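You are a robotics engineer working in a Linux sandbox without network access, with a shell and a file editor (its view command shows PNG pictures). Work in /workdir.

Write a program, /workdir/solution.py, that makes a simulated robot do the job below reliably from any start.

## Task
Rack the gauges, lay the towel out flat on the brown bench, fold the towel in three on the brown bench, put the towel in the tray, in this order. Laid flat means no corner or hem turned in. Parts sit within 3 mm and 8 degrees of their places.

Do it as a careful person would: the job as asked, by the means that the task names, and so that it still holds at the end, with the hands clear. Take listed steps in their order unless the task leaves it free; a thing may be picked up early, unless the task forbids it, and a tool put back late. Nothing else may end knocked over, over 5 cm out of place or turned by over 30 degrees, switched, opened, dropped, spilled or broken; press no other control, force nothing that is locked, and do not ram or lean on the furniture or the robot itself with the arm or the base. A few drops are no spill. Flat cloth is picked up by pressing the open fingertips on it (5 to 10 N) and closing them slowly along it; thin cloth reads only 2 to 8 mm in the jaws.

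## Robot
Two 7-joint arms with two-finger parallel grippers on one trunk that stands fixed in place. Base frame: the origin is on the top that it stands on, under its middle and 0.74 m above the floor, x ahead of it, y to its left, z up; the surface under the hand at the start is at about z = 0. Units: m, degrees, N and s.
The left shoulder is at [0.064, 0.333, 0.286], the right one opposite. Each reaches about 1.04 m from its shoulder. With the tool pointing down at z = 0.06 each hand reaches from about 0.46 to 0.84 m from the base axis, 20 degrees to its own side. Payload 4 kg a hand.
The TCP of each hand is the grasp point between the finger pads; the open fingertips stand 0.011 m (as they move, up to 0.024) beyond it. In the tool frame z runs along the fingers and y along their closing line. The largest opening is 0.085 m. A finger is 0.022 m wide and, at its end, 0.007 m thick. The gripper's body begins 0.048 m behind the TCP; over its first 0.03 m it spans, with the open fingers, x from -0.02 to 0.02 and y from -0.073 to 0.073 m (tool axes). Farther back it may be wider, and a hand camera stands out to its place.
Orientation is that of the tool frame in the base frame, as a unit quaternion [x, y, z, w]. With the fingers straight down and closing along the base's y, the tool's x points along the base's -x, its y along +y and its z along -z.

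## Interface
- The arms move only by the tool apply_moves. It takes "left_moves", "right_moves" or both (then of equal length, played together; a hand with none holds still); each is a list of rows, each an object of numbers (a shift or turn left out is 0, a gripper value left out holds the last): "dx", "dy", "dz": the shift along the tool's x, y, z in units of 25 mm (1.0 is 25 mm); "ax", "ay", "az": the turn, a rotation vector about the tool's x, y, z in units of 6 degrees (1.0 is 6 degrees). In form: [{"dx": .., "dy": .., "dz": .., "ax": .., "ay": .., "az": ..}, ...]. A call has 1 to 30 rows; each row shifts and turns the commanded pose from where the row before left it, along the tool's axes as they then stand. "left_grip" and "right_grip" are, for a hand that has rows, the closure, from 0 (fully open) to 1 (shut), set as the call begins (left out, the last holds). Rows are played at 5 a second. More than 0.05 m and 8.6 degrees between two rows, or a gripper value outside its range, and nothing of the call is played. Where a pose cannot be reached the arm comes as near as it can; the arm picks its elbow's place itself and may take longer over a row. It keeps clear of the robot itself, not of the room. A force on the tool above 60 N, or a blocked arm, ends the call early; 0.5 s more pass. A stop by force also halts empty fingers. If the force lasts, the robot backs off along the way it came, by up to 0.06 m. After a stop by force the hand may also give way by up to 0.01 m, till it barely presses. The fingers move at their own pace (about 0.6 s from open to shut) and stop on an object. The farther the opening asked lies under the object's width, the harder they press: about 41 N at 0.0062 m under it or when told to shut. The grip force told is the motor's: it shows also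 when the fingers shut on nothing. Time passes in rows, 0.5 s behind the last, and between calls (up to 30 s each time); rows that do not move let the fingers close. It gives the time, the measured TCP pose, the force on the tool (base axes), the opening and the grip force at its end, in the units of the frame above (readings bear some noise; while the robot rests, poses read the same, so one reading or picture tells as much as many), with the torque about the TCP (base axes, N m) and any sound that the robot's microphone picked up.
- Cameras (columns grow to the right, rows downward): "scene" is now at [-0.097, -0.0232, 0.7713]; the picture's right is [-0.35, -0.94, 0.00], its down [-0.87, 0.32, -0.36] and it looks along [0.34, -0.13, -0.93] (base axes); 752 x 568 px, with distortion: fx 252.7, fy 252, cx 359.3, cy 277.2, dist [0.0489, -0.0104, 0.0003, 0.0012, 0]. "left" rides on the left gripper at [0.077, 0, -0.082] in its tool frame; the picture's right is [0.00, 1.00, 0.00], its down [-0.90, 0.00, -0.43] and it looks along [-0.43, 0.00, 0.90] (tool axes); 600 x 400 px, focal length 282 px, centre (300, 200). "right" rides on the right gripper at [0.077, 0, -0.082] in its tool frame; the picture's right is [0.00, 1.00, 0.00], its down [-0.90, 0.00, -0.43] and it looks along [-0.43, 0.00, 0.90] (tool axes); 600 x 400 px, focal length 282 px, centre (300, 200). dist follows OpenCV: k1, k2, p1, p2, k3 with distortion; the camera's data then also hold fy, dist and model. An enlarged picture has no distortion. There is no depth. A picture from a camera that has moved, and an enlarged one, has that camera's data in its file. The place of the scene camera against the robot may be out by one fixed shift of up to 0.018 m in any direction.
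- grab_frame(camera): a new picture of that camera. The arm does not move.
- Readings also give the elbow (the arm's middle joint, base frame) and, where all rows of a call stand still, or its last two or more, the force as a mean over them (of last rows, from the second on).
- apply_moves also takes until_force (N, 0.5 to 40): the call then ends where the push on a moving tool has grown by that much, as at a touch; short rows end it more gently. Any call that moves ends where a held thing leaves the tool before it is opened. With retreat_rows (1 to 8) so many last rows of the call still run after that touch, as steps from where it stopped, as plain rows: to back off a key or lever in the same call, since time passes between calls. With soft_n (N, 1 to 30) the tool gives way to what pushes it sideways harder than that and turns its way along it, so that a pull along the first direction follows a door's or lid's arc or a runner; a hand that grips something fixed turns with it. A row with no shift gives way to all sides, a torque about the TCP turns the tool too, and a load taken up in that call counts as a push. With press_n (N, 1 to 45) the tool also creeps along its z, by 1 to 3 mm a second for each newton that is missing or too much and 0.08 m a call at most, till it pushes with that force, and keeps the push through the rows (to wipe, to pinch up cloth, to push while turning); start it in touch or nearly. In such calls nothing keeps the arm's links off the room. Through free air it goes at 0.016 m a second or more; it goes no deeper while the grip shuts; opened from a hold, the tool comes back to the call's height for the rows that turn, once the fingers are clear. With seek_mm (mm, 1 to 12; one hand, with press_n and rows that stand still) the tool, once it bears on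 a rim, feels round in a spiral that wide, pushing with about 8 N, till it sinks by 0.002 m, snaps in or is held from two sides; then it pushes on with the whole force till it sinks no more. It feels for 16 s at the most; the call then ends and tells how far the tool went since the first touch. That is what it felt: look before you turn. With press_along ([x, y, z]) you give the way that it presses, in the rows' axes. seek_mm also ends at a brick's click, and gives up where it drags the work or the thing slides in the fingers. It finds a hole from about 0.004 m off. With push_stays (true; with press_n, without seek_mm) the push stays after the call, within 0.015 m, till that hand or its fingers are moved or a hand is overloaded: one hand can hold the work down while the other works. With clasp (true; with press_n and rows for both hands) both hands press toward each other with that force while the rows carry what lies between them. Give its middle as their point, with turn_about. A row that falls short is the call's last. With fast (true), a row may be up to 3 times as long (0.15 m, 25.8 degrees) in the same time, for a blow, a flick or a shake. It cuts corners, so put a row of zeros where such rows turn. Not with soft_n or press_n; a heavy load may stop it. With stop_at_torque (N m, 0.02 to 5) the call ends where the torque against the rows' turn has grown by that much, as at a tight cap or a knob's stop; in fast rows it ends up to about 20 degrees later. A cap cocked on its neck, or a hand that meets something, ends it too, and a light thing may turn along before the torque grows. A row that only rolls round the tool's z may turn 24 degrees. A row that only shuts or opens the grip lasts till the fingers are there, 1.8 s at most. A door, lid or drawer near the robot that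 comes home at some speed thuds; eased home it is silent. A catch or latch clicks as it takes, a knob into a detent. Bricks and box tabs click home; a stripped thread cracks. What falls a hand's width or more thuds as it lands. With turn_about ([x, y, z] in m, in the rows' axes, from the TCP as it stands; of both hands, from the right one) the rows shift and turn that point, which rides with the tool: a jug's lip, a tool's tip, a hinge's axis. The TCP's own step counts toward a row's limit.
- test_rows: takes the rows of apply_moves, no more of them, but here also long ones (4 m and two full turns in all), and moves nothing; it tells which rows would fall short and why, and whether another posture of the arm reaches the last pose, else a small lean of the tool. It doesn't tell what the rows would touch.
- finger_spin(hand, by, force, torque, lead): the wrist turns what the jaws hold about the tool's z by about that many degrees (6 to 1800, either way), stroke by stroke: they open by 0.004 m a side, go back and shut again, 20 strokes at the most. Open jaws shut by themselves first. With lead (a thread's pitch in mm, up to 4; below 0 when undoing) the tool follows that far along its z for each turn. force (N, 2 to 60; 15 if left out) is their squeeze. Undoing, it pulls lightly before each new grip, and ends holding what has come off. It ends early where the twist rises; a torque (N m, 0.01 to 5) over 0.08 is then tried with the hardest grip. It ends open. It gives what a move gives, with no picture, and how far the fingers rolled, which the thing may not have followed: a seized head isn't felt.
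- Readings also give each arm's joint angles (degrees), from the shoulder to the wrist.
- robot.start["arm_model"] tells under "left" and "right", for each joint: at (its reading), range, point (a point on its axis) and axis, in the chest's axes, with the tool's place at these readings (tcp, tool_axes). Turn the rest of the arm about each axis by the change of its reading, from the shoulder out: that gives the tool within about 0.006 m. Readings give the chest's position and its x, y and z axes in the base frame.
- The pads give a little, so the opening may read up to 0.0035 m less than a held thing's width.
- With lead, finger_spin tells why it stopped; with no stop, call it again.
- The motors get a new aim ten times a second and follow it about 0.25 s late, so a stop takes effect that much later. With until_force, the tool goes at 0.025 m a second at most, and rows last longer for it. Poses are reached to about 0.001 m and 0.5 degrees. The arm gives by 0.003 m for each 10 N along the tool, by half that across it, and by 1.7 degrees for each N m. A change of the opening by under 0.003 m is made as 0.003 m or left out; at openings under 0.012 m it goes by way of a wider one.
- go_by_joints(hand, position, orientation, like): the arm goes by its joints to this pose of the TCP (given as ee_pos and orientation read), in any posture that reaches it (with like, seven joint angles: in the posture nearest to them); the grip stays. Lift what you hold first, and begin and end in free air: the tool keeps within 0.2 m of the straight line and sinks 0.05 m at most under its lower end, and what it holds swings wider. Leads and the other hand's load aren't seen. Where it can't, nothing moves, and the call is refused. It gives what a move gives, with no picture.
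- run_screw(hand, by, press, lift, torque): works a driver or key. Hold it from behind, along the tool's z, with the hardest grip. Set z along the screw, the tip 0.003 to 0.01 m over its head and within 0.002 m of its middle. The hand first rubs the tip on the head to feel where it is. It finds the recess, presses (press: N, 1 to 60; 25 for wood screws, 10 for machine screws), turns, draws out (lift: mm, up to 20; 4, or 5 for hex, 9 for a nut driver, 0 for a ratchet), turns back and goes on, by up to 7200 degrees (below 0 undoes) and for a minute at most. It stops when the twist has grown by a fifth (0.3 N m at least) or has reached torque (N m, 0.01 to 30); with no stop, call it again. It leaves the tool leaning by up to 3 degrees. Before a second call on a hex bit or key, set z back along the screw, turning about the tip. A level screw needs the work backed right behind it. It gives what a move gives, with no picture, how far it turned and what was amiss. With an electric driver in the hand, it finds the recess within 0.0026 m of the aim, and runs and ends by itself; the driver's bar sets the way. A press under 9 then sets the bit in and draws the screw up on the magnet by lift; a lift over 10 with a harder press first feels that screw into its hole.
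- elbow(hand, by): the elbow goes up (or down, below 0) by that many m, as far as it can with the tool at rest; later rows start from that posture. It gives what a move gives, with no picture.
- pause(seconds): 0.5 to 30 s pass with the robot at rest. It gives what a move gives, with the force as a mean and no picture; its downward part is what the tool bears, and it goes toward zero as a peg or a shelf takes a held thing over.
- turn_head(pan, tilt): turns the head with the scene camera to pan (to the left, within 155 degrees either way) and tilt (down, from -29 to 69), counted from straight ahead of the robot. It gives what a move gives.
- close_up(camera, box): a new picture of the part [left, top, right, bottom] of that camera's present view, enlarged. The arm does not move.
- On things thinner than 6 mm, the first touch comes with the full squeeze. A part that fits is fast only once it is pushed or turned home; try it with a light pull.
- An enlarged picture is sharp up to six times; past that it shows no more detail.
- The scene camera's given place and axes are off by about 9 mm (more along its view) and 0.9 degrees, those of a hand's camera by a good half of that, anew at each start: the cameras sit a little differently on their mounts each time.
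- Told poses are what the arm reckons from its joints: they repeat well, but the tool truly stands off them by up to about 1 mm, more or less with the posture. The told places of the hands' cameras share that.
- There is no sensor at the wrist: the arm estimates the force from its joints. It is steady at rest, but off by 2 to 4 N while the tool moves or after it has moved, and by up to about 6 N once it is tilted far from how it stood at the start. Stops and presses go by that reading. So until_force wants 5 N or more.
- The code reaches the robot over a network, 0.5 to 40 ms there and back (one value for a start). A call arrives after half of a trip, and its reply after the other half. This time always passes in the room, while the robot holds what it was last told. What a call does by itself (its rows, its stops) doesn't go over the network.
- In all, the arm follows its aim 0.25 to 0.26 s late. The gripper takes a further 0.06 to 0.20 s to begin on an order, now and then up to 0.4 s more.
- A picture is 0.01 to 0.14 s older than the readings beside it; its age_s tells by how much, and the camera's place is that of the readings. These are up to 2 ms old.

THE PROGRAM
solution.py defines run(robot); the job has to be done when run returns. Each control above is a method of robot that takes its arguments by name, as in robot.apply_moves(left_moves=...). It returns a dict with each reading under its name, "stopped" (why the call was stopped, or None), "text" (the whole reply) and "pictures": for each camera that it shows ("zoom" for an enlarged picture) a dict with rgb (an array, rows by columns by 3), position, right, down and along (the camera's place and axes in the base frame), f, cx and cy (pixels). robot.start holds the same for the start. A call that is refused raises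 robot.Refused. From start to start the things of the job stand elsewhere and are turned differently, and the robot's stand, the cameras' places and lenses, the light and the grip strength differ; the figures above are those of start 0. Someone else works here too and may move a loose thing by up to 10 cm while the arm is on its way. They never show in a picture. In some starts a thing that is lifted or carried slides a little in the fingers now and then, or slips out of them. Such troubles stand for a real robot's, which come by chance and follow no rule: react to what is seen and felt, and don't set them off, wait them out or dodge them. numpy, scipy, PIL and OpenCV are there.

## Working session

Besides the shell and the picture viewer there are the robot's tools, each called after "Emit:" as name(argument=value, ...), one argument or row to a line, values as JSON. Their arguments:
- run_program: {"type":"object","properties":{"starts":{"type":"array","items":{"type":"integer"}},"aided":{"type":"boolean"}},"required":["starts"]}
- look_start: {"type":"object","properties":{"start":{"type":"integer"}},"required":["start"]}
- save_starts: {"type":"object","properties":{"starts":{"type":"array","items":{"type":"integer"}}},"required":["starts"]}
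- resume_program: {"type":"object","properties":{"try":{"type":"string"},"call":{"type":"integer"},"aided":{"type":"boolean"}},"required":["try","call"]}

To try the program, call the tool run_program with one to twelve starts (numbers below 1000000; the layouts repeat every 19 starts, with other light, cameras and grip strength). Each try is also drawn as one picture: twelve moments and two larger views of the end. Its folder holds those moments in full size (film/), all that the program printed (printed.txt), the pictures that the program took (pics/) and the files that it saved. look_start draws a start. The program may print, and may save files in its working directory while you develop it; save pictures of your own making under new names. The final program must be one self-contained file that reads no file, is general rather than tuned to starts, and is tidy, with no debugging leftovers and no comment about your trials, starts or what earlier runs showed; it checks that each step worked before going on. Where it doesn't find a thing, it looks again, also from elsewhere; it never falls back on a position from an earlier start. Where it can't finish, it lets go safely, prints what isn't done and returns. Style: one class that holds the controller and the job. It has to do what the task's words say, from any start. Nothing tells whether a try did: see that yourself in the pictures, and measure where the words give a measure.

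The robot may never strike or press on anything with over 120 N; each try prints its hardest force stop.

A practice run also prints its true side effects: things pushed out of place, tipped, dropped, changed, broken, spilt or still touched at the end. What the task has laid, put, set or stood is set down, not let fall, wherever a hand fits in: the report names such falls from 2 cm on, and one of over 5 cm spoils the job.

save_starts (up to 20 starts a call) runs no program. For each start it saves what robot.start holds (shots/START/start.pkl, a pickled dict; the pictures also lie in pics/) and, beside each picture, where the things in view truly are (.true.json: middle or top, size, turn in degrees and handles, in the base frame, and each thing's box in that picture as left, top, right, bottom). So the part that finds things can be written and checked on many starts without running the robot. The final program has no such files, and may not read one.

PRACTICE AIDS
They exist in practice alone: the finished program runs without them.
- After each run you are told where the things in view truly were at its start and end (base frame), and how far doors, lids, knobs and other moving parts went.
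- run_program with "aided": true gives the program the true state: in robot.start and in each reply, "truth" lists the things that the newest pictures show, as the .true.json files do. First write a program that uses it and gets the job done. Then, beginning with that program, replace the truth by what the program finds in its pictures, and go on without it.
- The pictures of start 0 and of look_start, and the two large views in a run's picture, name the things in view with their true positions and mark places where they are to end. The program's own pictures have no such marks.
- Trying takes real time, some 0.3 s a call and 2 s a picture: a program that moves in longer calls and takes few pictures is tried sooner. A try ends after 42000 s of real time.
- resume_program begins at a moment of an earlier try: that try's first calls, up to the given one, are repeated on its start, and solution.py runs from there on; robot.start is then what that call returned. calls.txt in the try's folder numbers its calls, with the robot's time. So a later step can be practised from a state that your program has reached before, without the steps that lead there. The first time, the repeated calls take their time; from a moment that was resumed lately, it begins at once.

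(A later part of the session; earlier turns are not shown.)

```bash
cd /workdir && ls && wc -l src/* && cat src/00_head.py src/10_geometry.py src/20_motion.py src/30_camera.py
```

```text
__pycache__
build.sh
dev.py
job.py
lg.sh
lib.py
mont.py
pics
runs
shots
solution.py
src
start0
t_bias.py
t_bias2.py
t_col.py
t_corner.py
t_dry.py
t_find.py
t_fing.py
t_floor.py
t_held.py
t_home.py
t_home2.py
t_hs.py
t_lay.py
t_lie.py
t_pad.py
t_pick.py
t_plan.py
t_plan2.py
t_rack.py
t_top.py
t_view.py
v
   81 src/00_head.py
  143 src/10_geometry.py
  133 src/20_motion.py
  184 src/30_camera.py
  277 src/40_find.py
  282 src/50_gauges.py
   92 src/60_towel_sight.py
  184 src/70_towel_plan.py
  246 src/80_towel.py
    3 src/99_tail.py
 1625 total
"""Rack the plug gauges, lay the towel flat, fold it in three and put it in the tray.

Lengths are in metres and angles in radians, in the base frame unless a name says otherwise.
A pose is a pair (position, rotation matrix) of a hand's TCP.
"""
from itertools import chain, combinations, permutations, product
from types import SimpleNamespace as Record

import cv2
import numpy as np
from scipy import ndimage
from scipy.spatial.transform import Rotation

HANDS = ("left", "right")
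OTHER = {"left": "right", "right": "left"}
DEG = np.pi / 180
UP = np.array([0.0, 0.0, 1.0])
HEADINGS = np.arange(0, 360, 7.5) * DEG

# The robot.
OPENING = 0.085
TIP = 0.024                 # the shut fingertips stand this far beyond the TCP
CAMERA_PLACE = np.array([0.077, 0.0, -0.0817])
CAMERA_AXES = np.array([[0.0, 1.0, 0.0], [-0.9028, 0.0, -0.4301], [-0.4301, 0.0, 0.9028]])
MOUNT_SPREAD = np.array([0.004, 0.004, 0.007, 0.006, 0.006, 0.006])
TRAVEL_HEIGHT, FLOOR = 0.14, -0.74
# The edges of an open finger pad that its camera sees: two ends (tool axes, y from the pad's face), and a weight.
PAD_EDGES = (((-0.0111, 0, -0.023), (-0.0115, 0, 0.004), 14), ((-0.0077, 0, 0.0102), (0.0053, 0, 0.0104), 10),
             ((0.0103, 0.001, 0.0084), (0.0103, 0.006, 0.0084), 8), ((0.0107, 0.002, -0.0271), (0.0107, 0.006, -0.0271), 6),
             ((0.0107, 0.0014, -0.0246), (0.0103, 0.0014, 0.0064), 12),
             ((0.0107, 0.0066, -0.0246), (0.0103, 0.0066, 0.0064), 12))

# The things.
GAUGES = {"red": 0.016, "green": 0.020, "blue": 0.024, "white": 0.028, "orange": 0.032, "black": 0.039}
GAUGE_HEIGHT, PLUG_HEIGHT, HANDLE_RADIUS = 0.06, 0.0195, 0.007
RACK_SIZE, RACK_HEIGHT = np.array([0.294, 0.075]), 0.02
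HOLES = {"red": -0.1183, "green": -0.0753, "blue": -0.0313, "white": 0.0137, "orange": 0.0607, "black": 0.1117}
HOLE_LINE, HOLE_RIM, HOLE_FLOOR = 0.0025, 0.0008, 0.006
TRAY_SIZE, TRAY_HEIGHT = np.array([0.35, 0.22]), 0.035
TOWEL_SIZE, STRIPE = np.array([0.42, 0.28]), 0.076     # the first white stripe begins this far from a short hem

# Handling cloth.
PINCH, INSET = 0.036, 0.018     # the opening before a pinch, and how far inside the hems it is made
RUN_UP = 0.08                   # a hanging towel's end is dragged this far as it is laid
LEANS = np.array([(tilt, side) for tilt in (0, -15, 15, -30, 30, -45, 45) for side in (0, -17, 17, -34, 34)]) * DEG

# Ranges of hue (degrees), saturation and brightness (the bench's is 1) of the things' colours.
COLOURS = {"red": (-20, 12, 0.40, 2, 0.3, 9), "green": (85, 170, 0.20, 2, 0.3, 9), "blue": (195, 245, 0.25, 2, 0.2, 9),
           "white": (-99, 399, -1, 0.22, 1.1, 9), "orange": (14, 34, 0.55, 2, 0.7, 9), "black": (-99, 399, -1, 0.2, -1, 1.0),
           "steel": (-99, 399, -1, 0.18, 0.6, 9), "brown": (10, 31, 0.14, 0.62, 0.1, 1.7), "wood": (32, 48, 0.24, 0.57, 1.1, 9),
           "yellow": (38, 62, 0.50, 2, 0.1, 9), "pale": (36, 70, 0.17, 2, 0.1, 9)}

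# The grid of the top views of the bench: its first cell, its shape and its cell size.
MAP = Record(origin=np.array([-0.55, -1.05]), shape=(800, 1050), cell=0.002)


class Job:
    """The controller of the two arms and the job that it does with them."""

    def __init__(self, robot):
        self.robot = robot
        self.state = dict(robot.start)
        self.random = np.random.default_rng(0)
        self.shoulder, self.aim, self.mount, self.focal = {}, {}, {}, {}
        for hand in HANDS:
            model = robot.start["arm_model"][hand]
            points = np.array(model["point"]) + self.state["chest position"]
            self.shoulder[hand] = np.r_[points[0, :2], points[1, 2]]
            self.upper_arm = np.linalg.norm(points[3] - points[1])
            self.forearm = np.linalg.norm(points[5] - points[3])
            self.hand_length = np.linalg.norm(np.subtract(model["tcp"], model["point"][5]))
            self.aim[hand] = self.pose(hand)
        self.bench = self.room = self.rack = self.tray = None
        self.heap = np.zeros((0, 2))
        self.gauges = {}
        self.tries = dict.fromkeys(GAUGES, 0)
        self.held = None
        self.misses = []
        self.homes, self.layings, self.tray_home = [], {}, None
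        self.free_air = [pose[0][:2] for hand in HANDS for pose in (self.aim[hand], self.rest_pose(hand))]

    # ------------------------------------------------------------------ geometry

    @staticmethod
    def unit(angle):
        return np.stack([np.cos(angle), np.sin(angle)], -1)

    @staticmethod
    def bearing(vector):
        return np.arctan2(vector[..., 1], vector[..., 0])

    @staticmethod
    def wrap(angle):
        return (angle + np.pi) % (2 * np.pi) - np.pi

    @staticmethod
    def at(xy, z):
        xy = np.asarray(xy, float)[..., :2]
        shape = np.broadcast_shapes(xy.shape[:-1], np.shape(z))
        return np.concatenate([np.broadcast_to(xy, shape + (2,)), np.broadcast_to(z, shape)[..., None]], -1)

    @staticmethod
    def turn(axis, angle):
        """Rotation matrices about the x (0), y (1) or z (2) axis."""
        i, j = (axis + 1) % 3, (axis + 2) % 3
        matrix = np.zeros(np.shape(angle) + (3, 3))
        matrix[..., axis, axis] = 1
        matrix[..., i, i] = matrix[..., j, j] = np.cos(angle)
        matrix[..., j, i] = np.sin(angle)
        matrix[..., i, j] = -np.sin(angle)
        return matrix

    def attitude(self, heading, tilt=0.0):
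        """Fingers down with the camera toward heading, then swung toward heading about the closing line."""
        return self.turn(2, heading) @ self.turn(1, -np.asarray(tilt)) @ np.diag([1.0, -1.0, -1.0])

    def corners(self, box):
        """The corners, anticlockwise, of a box given by its centre, angle and size."""
        signs = np.array([[1, -1], [1, 1], [-1, 1], [-1, -1]])
        return box.centre + (signs * box.size / 2) @ self.turn(2, box.angle)[:2, :2].T

    def outside(self, box, points):
        """How far points lie outside a box, seen from above; negative inside it."""
        local = np.abs((points[..., :2] - box.centre) @ self.turn(2, box.angle)[:2, :2]) - box.size / 2
        return np.linalg.norm(np.maximum(local, 0), axis=-1) + np.minimum(local.max(-1), 0)

    @staticmethod
    def box_around(points):
        centre, size, angle = cv2.minAreaRect(np.float32(points))
        if size[0] < size[1]:
            size, angle = size[::-1], angle + 90
        return Record(centre=np.array(centre), size=np.array(size), angle=angle * DEG)

    # ------------------------------------------------------------------ model of the arms

    def posture(self, hand, position, rotation):
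        """The elbow-up joint angles (swing, shoulder, elbow, forearm roll, wrist, tool roll) for poses."""
        wrist = position - self.hand_length * rotation[..., 2] - self.shoulder[hand]
        a, b = self.upper_arm, self.forearm
        elbow = np.arccos(np.clip(((wrist ** 2).sum(-1) - a * a - b * b) / (2 * a * b), -1, 1))
        lift = (np.arctan2(np.hypot(wrist[..., 0], wrist[..., 1]), wrist[..., 2])
                - np.arctan2(b * np.sin(elbow), a + b * np.cos(elbow)))
        swing = self.bearing(wrist)
        frame = self.turn(2, swing) @ self.turn(1, lift + elbow)
        rest = np.swapaxes(frame, -1, -2) @ rotation * [-1, -1, 1]
        roll = self.bearing(rest[..., 2])
        bend = np.arccos(np.clip(rest[..., 2, 2], -1, 1))
        spin = np.arctan2(rest[..., 2, 1], -rest[..., 2, 0])
        return np.stack([swing, lift, elbow, roll, bend, spin], -1)

    def placed(self, hand, joints):
        """The pose and the elbow's place for such joint angles."""
        swing, lift, elbow, roll, bend, spin = np.moveaxis(joints, -1, 0)
        upper = self.turn(2, swing) @ self.turn(1, lift)
        fore = upper @ self.turn(1, elbow)
        rotation = fore @ self.turn(2, roll) @ self.turn(1, bend) @ self.turn(2, spin) * [-1, -1, 1]
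        joint = self.shoulder[hand] + self.upper_arm * upper[..., 2]
        return joint + self.forearm * fore[..., 2] + self.hand_length * rotation[..., 2], rotation, joint

    def slack(self, hand, position, rotation):
        """The angle left to the nearest joint limit or singular posture; negative out of reach."""
        swing, lift, elbow, roll, bend, spin = np.moveaxis(self.posture(hand, position, rotation), -1, 0) / DEG
        return DEG * np.min([150 - np.abs(swing), lift, 115 - lift, elbow - 14, 142 - elbow, 100 - np.abs(roll),
                             bend - 10, 113 - bend, 168 - np.abs(spin)], 0)

    def balls(self, hand, position, rotation, opening=0.05):
        """Balls (x, y, z, radius) that cover the moving arm, and those that cover its hand."""
        elbow = self.placed(hand, self.posture(hand, position, rotation))[2][..., None, :]
        wrist = (position - self.hand_length * rotation[..., 2])[..., None, :]
        share = np.linspace(0, 1, 7)[1:, None]
        arm = np.concatenate([self.shoulder[hand] + (elbow - self.shoulder[hand]) * share,
                              elbow + (wrist - elbow) * share], -2)
        half = opening / 2
        local = [[0, 0, z, 0.048] for z in (-0.25, -0.19, -0.135, -0.095)] + [[-0.04, 0, -0.09, 0.025]]
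        for side in (-1, 1):
            local += [[0, side * (half + 0.002), 0.012, 0.011], [0, side * (half + 0.004), -0.006, 0.013],
                      [0, side * (half + 0.009), -0.028, 0.017], [0, side * (half / 2 + 0.03), -0.055, 0.022],
                      [0.082, side * 0.025, -0.095, 0.026]]
        local = np.array(local)
        centres = position[..., None, :] + local[:, :3] @ np.swapaxes(rotation, -1, -2)
        return (np.concatenate([arm, np.full(arm.shape[:-1] + (1,), 0.052)], -1),
                np.concatenate([centres, np.broadcast_to(local[:, 3:], centres.shape[:-1] + (1,))], -1))

    def fixed_balls(self):
        """Balls that cover the trunk, the head's mast and the columns under the shoulders."""
        balls = [[0, 0, 0.02, 0.068], [0, 0, 0.07, 0.06], [0.05, 0, 0.11, 0.035]]
        balls += [[-0.09 * share, 0, 0.13 + 0.65 * share, 0.045] for share in np.linspace(0, 1, 12)]
        balls += [[*self.shoulder[hand][:2], z, 0.052] for hand in HANDS for z in (0.02, 0.07, 0.12, 0.17, 0.22)]
        return np.array(balls + [[*self.shoulder[hand], 0.065] for hand in HANDS])

    def feet(self):
        return self.fixed_balls()[self.fixed_balls()[:, 2] < 0.03]

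    @staticmethod
    def gap(first, second):
        a, b = first[..., :3], second[..., :3]
        squares = (a * a).sum(-1)[..., :, None] + (b * b).sum(-1)[..., None, :] - 2 * a @ np.swapaxes(b, -1, -2)
        return (np.sqrt(np.abs(squares)) - first[..., :, None, 3] - second[..., None, :, 3]).min((-1, -2))

    def clearance(self, hand, position, rotation, opening=0.05, other=None):
        """The gap between an arm and the rest of the robot, with the other hand at other or where it is."""
        arm, tool = self.balls(hand, position, rotation, opening)
        rest = np.concatenate(self.balls(OTHER[hand], *(other or self.aim[OTHER[hand]])), -2)
        moving = np.concatenate([arm[..., 2:, :], tool], -2)
        return np.min([self.gap(moving, self.fixed_balls()), self.gap(moving, rest),
                       self.gap(tool, arm[..., :4, :])], 0)

    def overhang(self, hand, position, rotation):
        """How far an arm stands out beyond the space that is known to be free of walls."""
        balls = np.concatenate(self.balls(hand, position, rotation), -2)
        return (self.outside(self.room, balls) + balls[..., 3]).max(-1)

    def strain(self, hand, position, rotation, opening, obstacles, other=None):
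        """The cost of poses: it grows near joint limits, the robot, things and the bench's edge, and is over 50 in them."""
        tool = self.balls(hand, position, rotation, opening)[1]
        large = tool[..., tool.reshape(-1, *tool.shape[-2:])[0, :, 3] > 0.015, :]
        spots = tool[..., :3].reshape(-1, 3)
        apart = np.maximum(spots.min(0) - obstacles[:, :3], obstacles[:, :3] - spots.max(0)).max(1)
        obstacles = obstacles[apart <= max(0.08, apart.min())]
        margins = np.array([self.slack(hand, position, rotation) / (8 * DEG),
                            self.clearance(hand, position, rotation, opening, other) / 0.025,
                            self.gap(tool, obstacles) / 0.012, (large[..., 2] - large[..., 3]).min(-1) / 0.008])
        return ((np.maximum(0, 1 - margins) ** 2).sum(0) + 50 * (margins.min(0) < 0)
                + 40 * np.maximum(0, self.overhang(hand, position, rotation)))
    # ------------------------------------------------------------------ moving

    def call(self, control, **arguments):
        reply = getattr(self.robot, control)(**arguments)
        self.state.update(reply)
        return reply

    def pose(self, hand):
        return np.array(self.state[hand + "_ee_pos"]), Rotation.from_quat(self.state[hand + "_orientation"]).as_matrix()

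    def force(self, hand):
        return np.array(self.state[hand + "_contact_force"])

    def width(self, hand):
        return self.state[hand + "_width"]

    def rows(self, hand, path):
        rows, (position, rotation) = [], self.aim[hand]
        for next_position, next_rotation in path:
            shift = rotation.T @ (next_position - position) / 0.025
            turn = Rotation.from_matrix(rotation.T @ next_rotation).as_rotvec(degrees=True) / 6
            rows.append(dict(zip(("dx", "dy", "dz", "ax", "ay", "az"), map(float, (*shift, *turn)))))
            position, rotation = next_position, next_rotation
        return rows

    def resample(self, paths, step, angle):
        """Equally long paths from the present aims through the same poses, in rows of at most step and angle."""
        paths = {hand: [self.aim[hand], *path] for hand, path in paths.items()}
        places = {hand: np.array([pose[0] for pose in path]) for hand, path in paths.items()}
        turns = {hand: Rotation.from_matrix([pose[1] for pose in path]) for hand, path in paths.items()}
        legs = {hand: (turns[hand][:-1].inv() * turns[hand][1:]).as_rotvec() for hand in paths}
        need = np.max([np.maximum(np.linalg.norm(np.diff(places[hand], axis=0), axis=1) / step,
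                                  np.linalg.norm(legs[hand], axis=1) / angle) for hand in paths], 0)
        marks = np.r_[0, np.cumsum(need + 1e-6)]
        index = np.interp(np.linspace(0, marks[-1], int(np.ceil(marks[-1])) + 1)[1:], marks, np.arange(len(marks)))
< truncated lines 307-326 >
...ath)
            if opening is not None:
                options[hand + "_grip"] = float(np.clip(1 - opening / OPENING, 0, 1))
        reply = self.call("apply_moves", **options)
        done = not reply["stopped"] and "out of reach" not in reply["text"]
        for hand, path in paths.items():
            position, rotation = self.pose(hand)
            on_course = np.linalg.norm(position - path[-1][0]) < 0.012
            yielding = "press_n" in options or "soft_n" in options
            self.aim[hand] = path[-1] if done and on_course and not yielding else (position, rotation)
        return done

    def hold(self, hands, rows=1, opening=None, **options):
        return self.play({hand: [self.aim[hand]] * rows for hand in hands}, opening, **options)

    def shift(self, hands, offset, **options):
        return self.follow({hand: [(self.aim[hand][0] + offset, self.aim[hand][1])] for hand in hands}, **options)

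    def rest_pose(self, hand):
        return self.at(self.shoulder[hand][:2] + [0.35, 0.0], 0.25), self.attitude(0.0)

    def route(self, hand, start, end, other=None):
        """A way by the joints between two poses in free air: its stops, and how much nearer than wanted it gets to harm."""
        first, last = self.posture(hand, *start), self.posture(hand, *end)
        share = np.linspace(0, 1, 12)[:, None]
        for count, spread in ((1, 0.0), (80, 0.15), (240, 0.4)):
            vias = (first + last) / 2 + spread * self.random.standard_normal((count, 1, 6))
            positions, rotations, _ = self.placed(hand, np.concatenate([first + (vias - first) * share,
                                                                        vias + (last - vias) * share], 1))
            margins = np.array([self.clearance(hand, positions, rotations, other=other) - 0.02,
                                0.02 - self.overhang(hand, positions, rotations),
                                positions[..., 2] - min(start[0][2], end[0][2], 0.2) + 0.01,
                                0.1 * self.slack(hand, positions, rotations)])
            wanted = np.minimum(0, margins[..., [0, -1]].min(-1)) - 0.003
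            lack = np.maximum(0, wanted - margins.min(-1)).max(0)
            best = (lack + 0.002 * np.linalg.norm(vias[:, 0] - (first + last) / 2, axis=-1)).argmin()
            if lack[best] == 0:
                break
        return [(positions[best, 11], rotations[best, 11])] * (count > 1) + [end], lack[best]

    def travel(self, goals, opening=None):
        """Take hands through free air to their goals, one after the other. Tells whether they got there."""
        goals = dict(goals)
        while goals:
            routes = {hand: self.route(hand, self.aim[hand], goal) for hand, goal in goals.items()}
            hand = max(routes, key=lambda hand: min(0.03, self.clearance(hand, *goals[hand])) - routes[hand][1])
            if routes[hand][1] > 0.015 or not all(self.jump(hand, stop) for stop in routes[hand][0]):
                return False
            if opening is not None and abs(self.width(hand) - opening) > 0.004:
                self.hold([hand], opening=opening)
            del goals[hand]
        return True

    def rise(self, hands, height=TRAVEL_HEIGHT, **options):
        """Lift hands straight up to at least this height."""
        paths = {hand: [(self.at(self.aim[hand][0], height), self.aim[hand][1])]
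                 for hand in hands if self.aim[hand][0][2] < height - 0.005}
        return not paths or self.follow(paths, **options)

    def rest(self, hands, opening=None):
        """Take hands out of the way."""
        self.rise(hands)
        return self.travel({hand: self.rest_pose(hand) for hand in hands}, opening)

    def jump(self, hand, goal):
        """Go by the joints to a pose in free air, into the elbow-up posture."""
        if np.linalg.norm(self.aim[hand][0] - goal[0]) + np.abs(self.aim[hand][1] - goal[1]).max() < 1e-4:
            return True
        swing, lift, elbow, roll, bend, spin = self.posture(hand, *goal) / DEG
        side = 1 if hand == "left" else -1
        like = [float(angle) for angle in (-side * swing, lift, 0, elbow, side * roll, bend, side * spin)]
        try:
            self.call("go_by_joints", hand=hand, position=goal[0].tolist(), like=like,
                      orientation=Rotation.from_matrix(goal[1]).as_quat().tolist())
        except self.robot.Refused:
            return False
        arrived = np.linalg.norm(self.pose(hand)[0] - goal[0]) < 0.005
        self.aim[hand] = goal if arrived else self.pose(hand)
        return arrived
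    # ------------------------------------------------------------------ cameras

    def picture(self, camera, box=None):
        """A new picture with its camera's data, corrected for the mount of a hand's camera."""
        if box is None:
            raw = self.call("grab_frame", camera=camera)["pictures"][camera]
        else:
            raw = self.call("close_up", camera=camera, box=[int(edge) for edge in box])["pictures"]["zoom"]
        return self.develop(camera, raw)

    def develop(self, camera, raw):
        rgb, axes = raw["rgb"], np.array([raw["right"], raw["down"], raw["along"]])
        lens = np.array([[raw["f"], 0, raw["cx"] - 0.5], [0, raw.get("fy", raw["f"]), raw["cy"] - 0.5], [0, 0, 1]])
        if "dist" in raw:
            rgb = cv2.undistort(rgb, lens, np.array(raw["dist"], float))
        mount = self.mount.get(camera, np.zeros(6))
        position = raw["position"] + mount[:3] @ axes
        matrix = lens @ Rotation.from_rotvec(mount[3:]).as_matrix().T @ axes
        view = Record(camera=camera, rgb=rgb, position=position, matrix=matrix, focal=raw["f"],
                      log=np.log(rgb.astype(np.float32) + 12), colours={}, blurred={})
        view.free = self.free_of_robot(view)
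        view.hsv = cv2.cvtColor(cv2.GaussianBlur(rgb.astype(np.float32) / 255, (0, 0), 0.7), cv2.COLOR_RGB2HSV)
        hue, saturation, value = np.moveaxis(view.hsv, -1, 0)
        hue[hue > 300] -= 360
        brown = (np.abs(hue - 22) < 9) & (np.abs(saturation - 0.38) < 0.2) & (view.free > 0)
        value /= np.percentile(value[brown], 65) if brown.mean() > 0.03 else 0.45
        return view

    @staticmethod
    def colour(view, name):
        """How surely each pixel has this colour, from 0 to 1."""
        if name not in view.colours:
            low, high = np.float32(COLOURS[name]).reshape(3, 2).T
            inside = np.minimum(view.hsv - low, high - view.hsv) / np.float32([4, 0.1, 0.25])
            view.colours[name] = np.clip(inside + 0.5, 0, 1).prod(-1) * view.free
        return view.colours[name]

    @staticmethod
    def pixels(view, points):
        rays = ((points - view.position).reshape(-1, 3) @ view.matrix.T).reshape(np.shape(points))
        return rays[..., :2] / np.maximum(rays[..., 2:], 1e-3)

    @staticmethod
    def ground(view, pixels, z):
        rays = np.concatenate([pixels, np.ones_like(pixels[..., :1])], -1) @ np.linalg.inv(view.matrix).T
        return view.position + rays * (z - view.position[2]) / rays[..., 2:]

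    def free_of_robot(self, view):
        """The pixels that look downward and that the robot doesn't cover."""
        rows, columns = np.indices(view.rgb.shape[:2])
        rays = np.dstack([columns, rows, np.ones_like(rows)]) @ np.linalg.inv(view.matrix).T
        free = np.uint8(rays[..., 2] < -0.3 * np.linalg.norm(rays, axis=-1))
        balls = [self.fixed_balls()]
        for hand in HANDS:
            position, rotation = self.pose(hand)
            arm, tool = self.balls(hand, position, rotation, self.width(hand))
            balls.append(arm[:8])
            if hand != view.camera:
                balls += [arm[8:], tool]
                continue
            half, tip = self.width(hand) / 2, 0.013 + 0.013 * np.sqrt(max(0, 1 - (self.width(hand) / OPENING) ** 2))
            for side, (outer, front) in product((-1, 1), ((0.010, tip), (0.018, tip - 0.02), (0.05, tip - 0.045))):
                block = np.array(list(product((-0.012, 0.015), side * (half + np.array([-0.001, outer])),
                                              (front, -0.05))))
                cv2.fillConvexPoly(free, cv2.convexHull(np.int32(self.pixels(view, position + block @ rotation.T))), 0)
        for ball in np.concatenate(balls):
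            if (ball[:3] - view.position) @ view.matrix[2] > 1.5 * ball[3]:
                shell = ball[:3] + 1.08 * ball[3] * self.shell()
                cv2.fillConvexPoly(free, cv2.convexHull(np.int32(self.pixels(view, shell).clip(-3e4, 3e4))), 0)
        return free

    def shell(self):
        """Points spread evenly over a unit sphere."""
        z = np.linspace(-1, 1, 60)
        return self.at(np.sqrt(1 - z * z)[:, None] * self.unit(2.4 * np.arange(60)), z)

    def close_look(self, hand, points, margin=1.3):
        """An enlarged picture of the part of the hand's view that shows these points."""
        position, rotation = self.pose(hand)
        local = ((np.reshape(points, (-1, 3)) - position) @ rotation - CAMERA_PLACE) @ CAMERA_AXES.T
        local -= self.mount[hand][:3]
        pixels = local[:, :2] / np.maximum(local[:, 2:], 0.02) * self.focal[hand] + [300, 200]
        half = np.clip((np.ptp(pixels, axis=0) / [600, 400]).max() * margin, 0.2, 1) * np.array([300, 200])
        centre = np.clip((pixels.min(0) + pixels.max(0)) / 2, half, [600, 400] - half)
        return self.picture(hand, None if half[0] > 270 else [*(centre - half), *(centre + half)])

    @staticmethod
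    def top_view(view, image, z, grid=MAP):
        """An image of a view, redrawn on the level plane at z; rows run along x and columns along y."""
        plane = np.array([[0, grid.cell, grid.origin[0]], [grid.cell, 0, grid.origin[1]], [0, 0, z]])
        plane[:, 2] -= view.position
        return cv2.warpPerspective(image, view.matrix @ plane, grid.shape[::-1], flags=cv2.INTER_LINEAR | cv2.WARP_INVERSE_MAP)

    @staticmethod
    def grid_around(centre, reach, cell=MAP.cell):
        return Record(origin=centre[:2] - reach, shape=(int(2 * reach / cell) + 1,) * 2, cell=cell)

    @staticmethod
    def cells(mask, grid=MAP):
        return grid.origin + np.argwhere(mask) * grid.cell

    @staticmethod
    def strokes(line, count):
        """A straight line between two points, as count short strokes."""
        points = np.linspace(*np.array(line, float), count + 1)
        return np.stack([points[:-1], points[1:]], -2)

    @staticmethod
    def contrast(view, strokes, reach, masked=True):
        """How strong an edge a view has along rows of strokes, comparing what lies reach to either side; in pixels."""
        reach = max(1.0, round(2 * reach) / 2)
        if reach not in view.blurred:
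            view.blurred[reach] = cv2.GaussianBlur(view.log, (0, 0), 0.6 * reach)
        strokes = np.float32(strokes)
        middle, along = (strokes[..., 0, :] + strokes[..., 1, :]) / 2, strokes[..., 1, :] - strokes[..., 0, :]
        along *= reach / (np.hypot(along[..., :1], along[..., 1:]) + 1e-6)

        def change(step):
            first, second = (cv2.remap(view.blurred[reach], side, None, cv2.INTER_LINEAR, borderMode=cv2.BORDER_REPLICATE)
                             for side in (middle + step, middle - step))
            return np.sqrt(np.einsum("...i,...i", first - second, first - second))

        strength = np.maximum(0, change(along[..., ::-1] * np.float32([1, -1])) - 1.5 * change(along))
        strength /= strength + 0.2
        if masked:
            strength = np.where(cv2.remap(view.free, middle, None, cv2.INTER_NEAREST) > 0, strength, 0.15)
        return strength.mean(-1)

    def edge_score(self, view, strokes, reach, masked=True):
        """The same for strokes and a reach in space."""
        distance = np.median(np.linalg.norm(strokes[::20, ::5, 0] - view.position, axis=-1))
        return self.contrast(view, self.pixels(view, strokes), reach * view.focal / distance, masked)

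    def search(self, score, start, spread, coarse, count=150):
        """The parameters that score best, by a random search that narrows as the edges are taken sharper."""
        mean, spread = np.array(start, float), np.array(spread, float)
        cover = np.diag(spread ** 2)
        for index, share in enumerate(np.linspace(1, 0, 3 + len(spread)).tolist() + [0, 0]):
            trials = self.random.multivariate_normal(mean, cover, count * (1 if index else 5))
            scores = score(trials, coarse * share ** 1.5) - 0.0004 * (((trials - start) / spread) ** 2).sum(1)
            best = trials[np.argsort(-scores)[:count // 12]]
            mean, cover = best.mean(0), 1.6 * np.cov(best.T) + 2e-5 * np.diag(spread ** 2)
        return mean, scores.max()

    def fit_outline(self, views, outline, start, spread, coarse):
        """Fit an outline, a function from trial parameters to strokes in space, to the views' edges."""
        def score(trials, reach):
            strokes = outline(trials)
            return np.mean([self.edge_score(view, strokes, reach) for view in views], 0)

        return self.search(score, start, spread, coarse, 50 * len(spread))

    def calibrate(self, hand):
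        """Find how a hand's camera truly sits on its mount from where it sees the open finger pads."""
        view = self.picture(hand)
        self.focal[hand] = view.focal
        edges = []
        for side in (-1, 1):
            def point(x, y, z):
                return [x, side * (self.width(hand) / 2 + y), z]
            edges += [self.strokes([point(*a), point(*b)], count) for a, b, count in PAD_EDGES]
        edges = (np.concatenate(edges) - CAMERA_PLACE) @ CAMERA_AXES.T

        def score(trials, reach):
            local = edges - trials[:, None, None, :3]
            local -= np.cross(trials[:, None, None, 3:], local)
            return self.contrast(view, local[..., :2] / local[..., 2:] * view.focal + [299.5, 199.5], reach, False)

        self.mount[hand], _ = self.search(score, np.zeros(6), MOUNT_SPREAD, 5, 500)

    def viewpoint(self, hand, target, height, other=None):
        """A pose from which the hand's camera, about so high up, has the target well clear of the fingers."""
        offset = target[:2] - self.shoulder[hand][:2]
        swing = self.bearing(offset)
        distance = np.linalg.norm(offset)
        radii = np.arange(0.25, 0.75, 0.02)
        tilts = np.arctan2(distance - radii, height) + 14 * DEG
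        rotations = self.attitude(np.full(len(radii), swing), tilts)
        positions = self.at(self.shoulder[hand][:2] + radii[:, None] * self.unit(swing), height) - rotations @ CAMERA_PLACE
        cost = (np.abs(radii - distance) + 5 * np.maximum(0, 7 * DEG - self.slack(hand, positions, rotations))
                + 20 * np.maximum(0, 0.02 - self.clearance(hand, positions, rotations, OPENING, other))
                + 2 * np.maximum(0, self.overhang(hand, positions, rotations) - 0.02))
        return positions[cost.argmin()], rotations[cost.argmin()]
```

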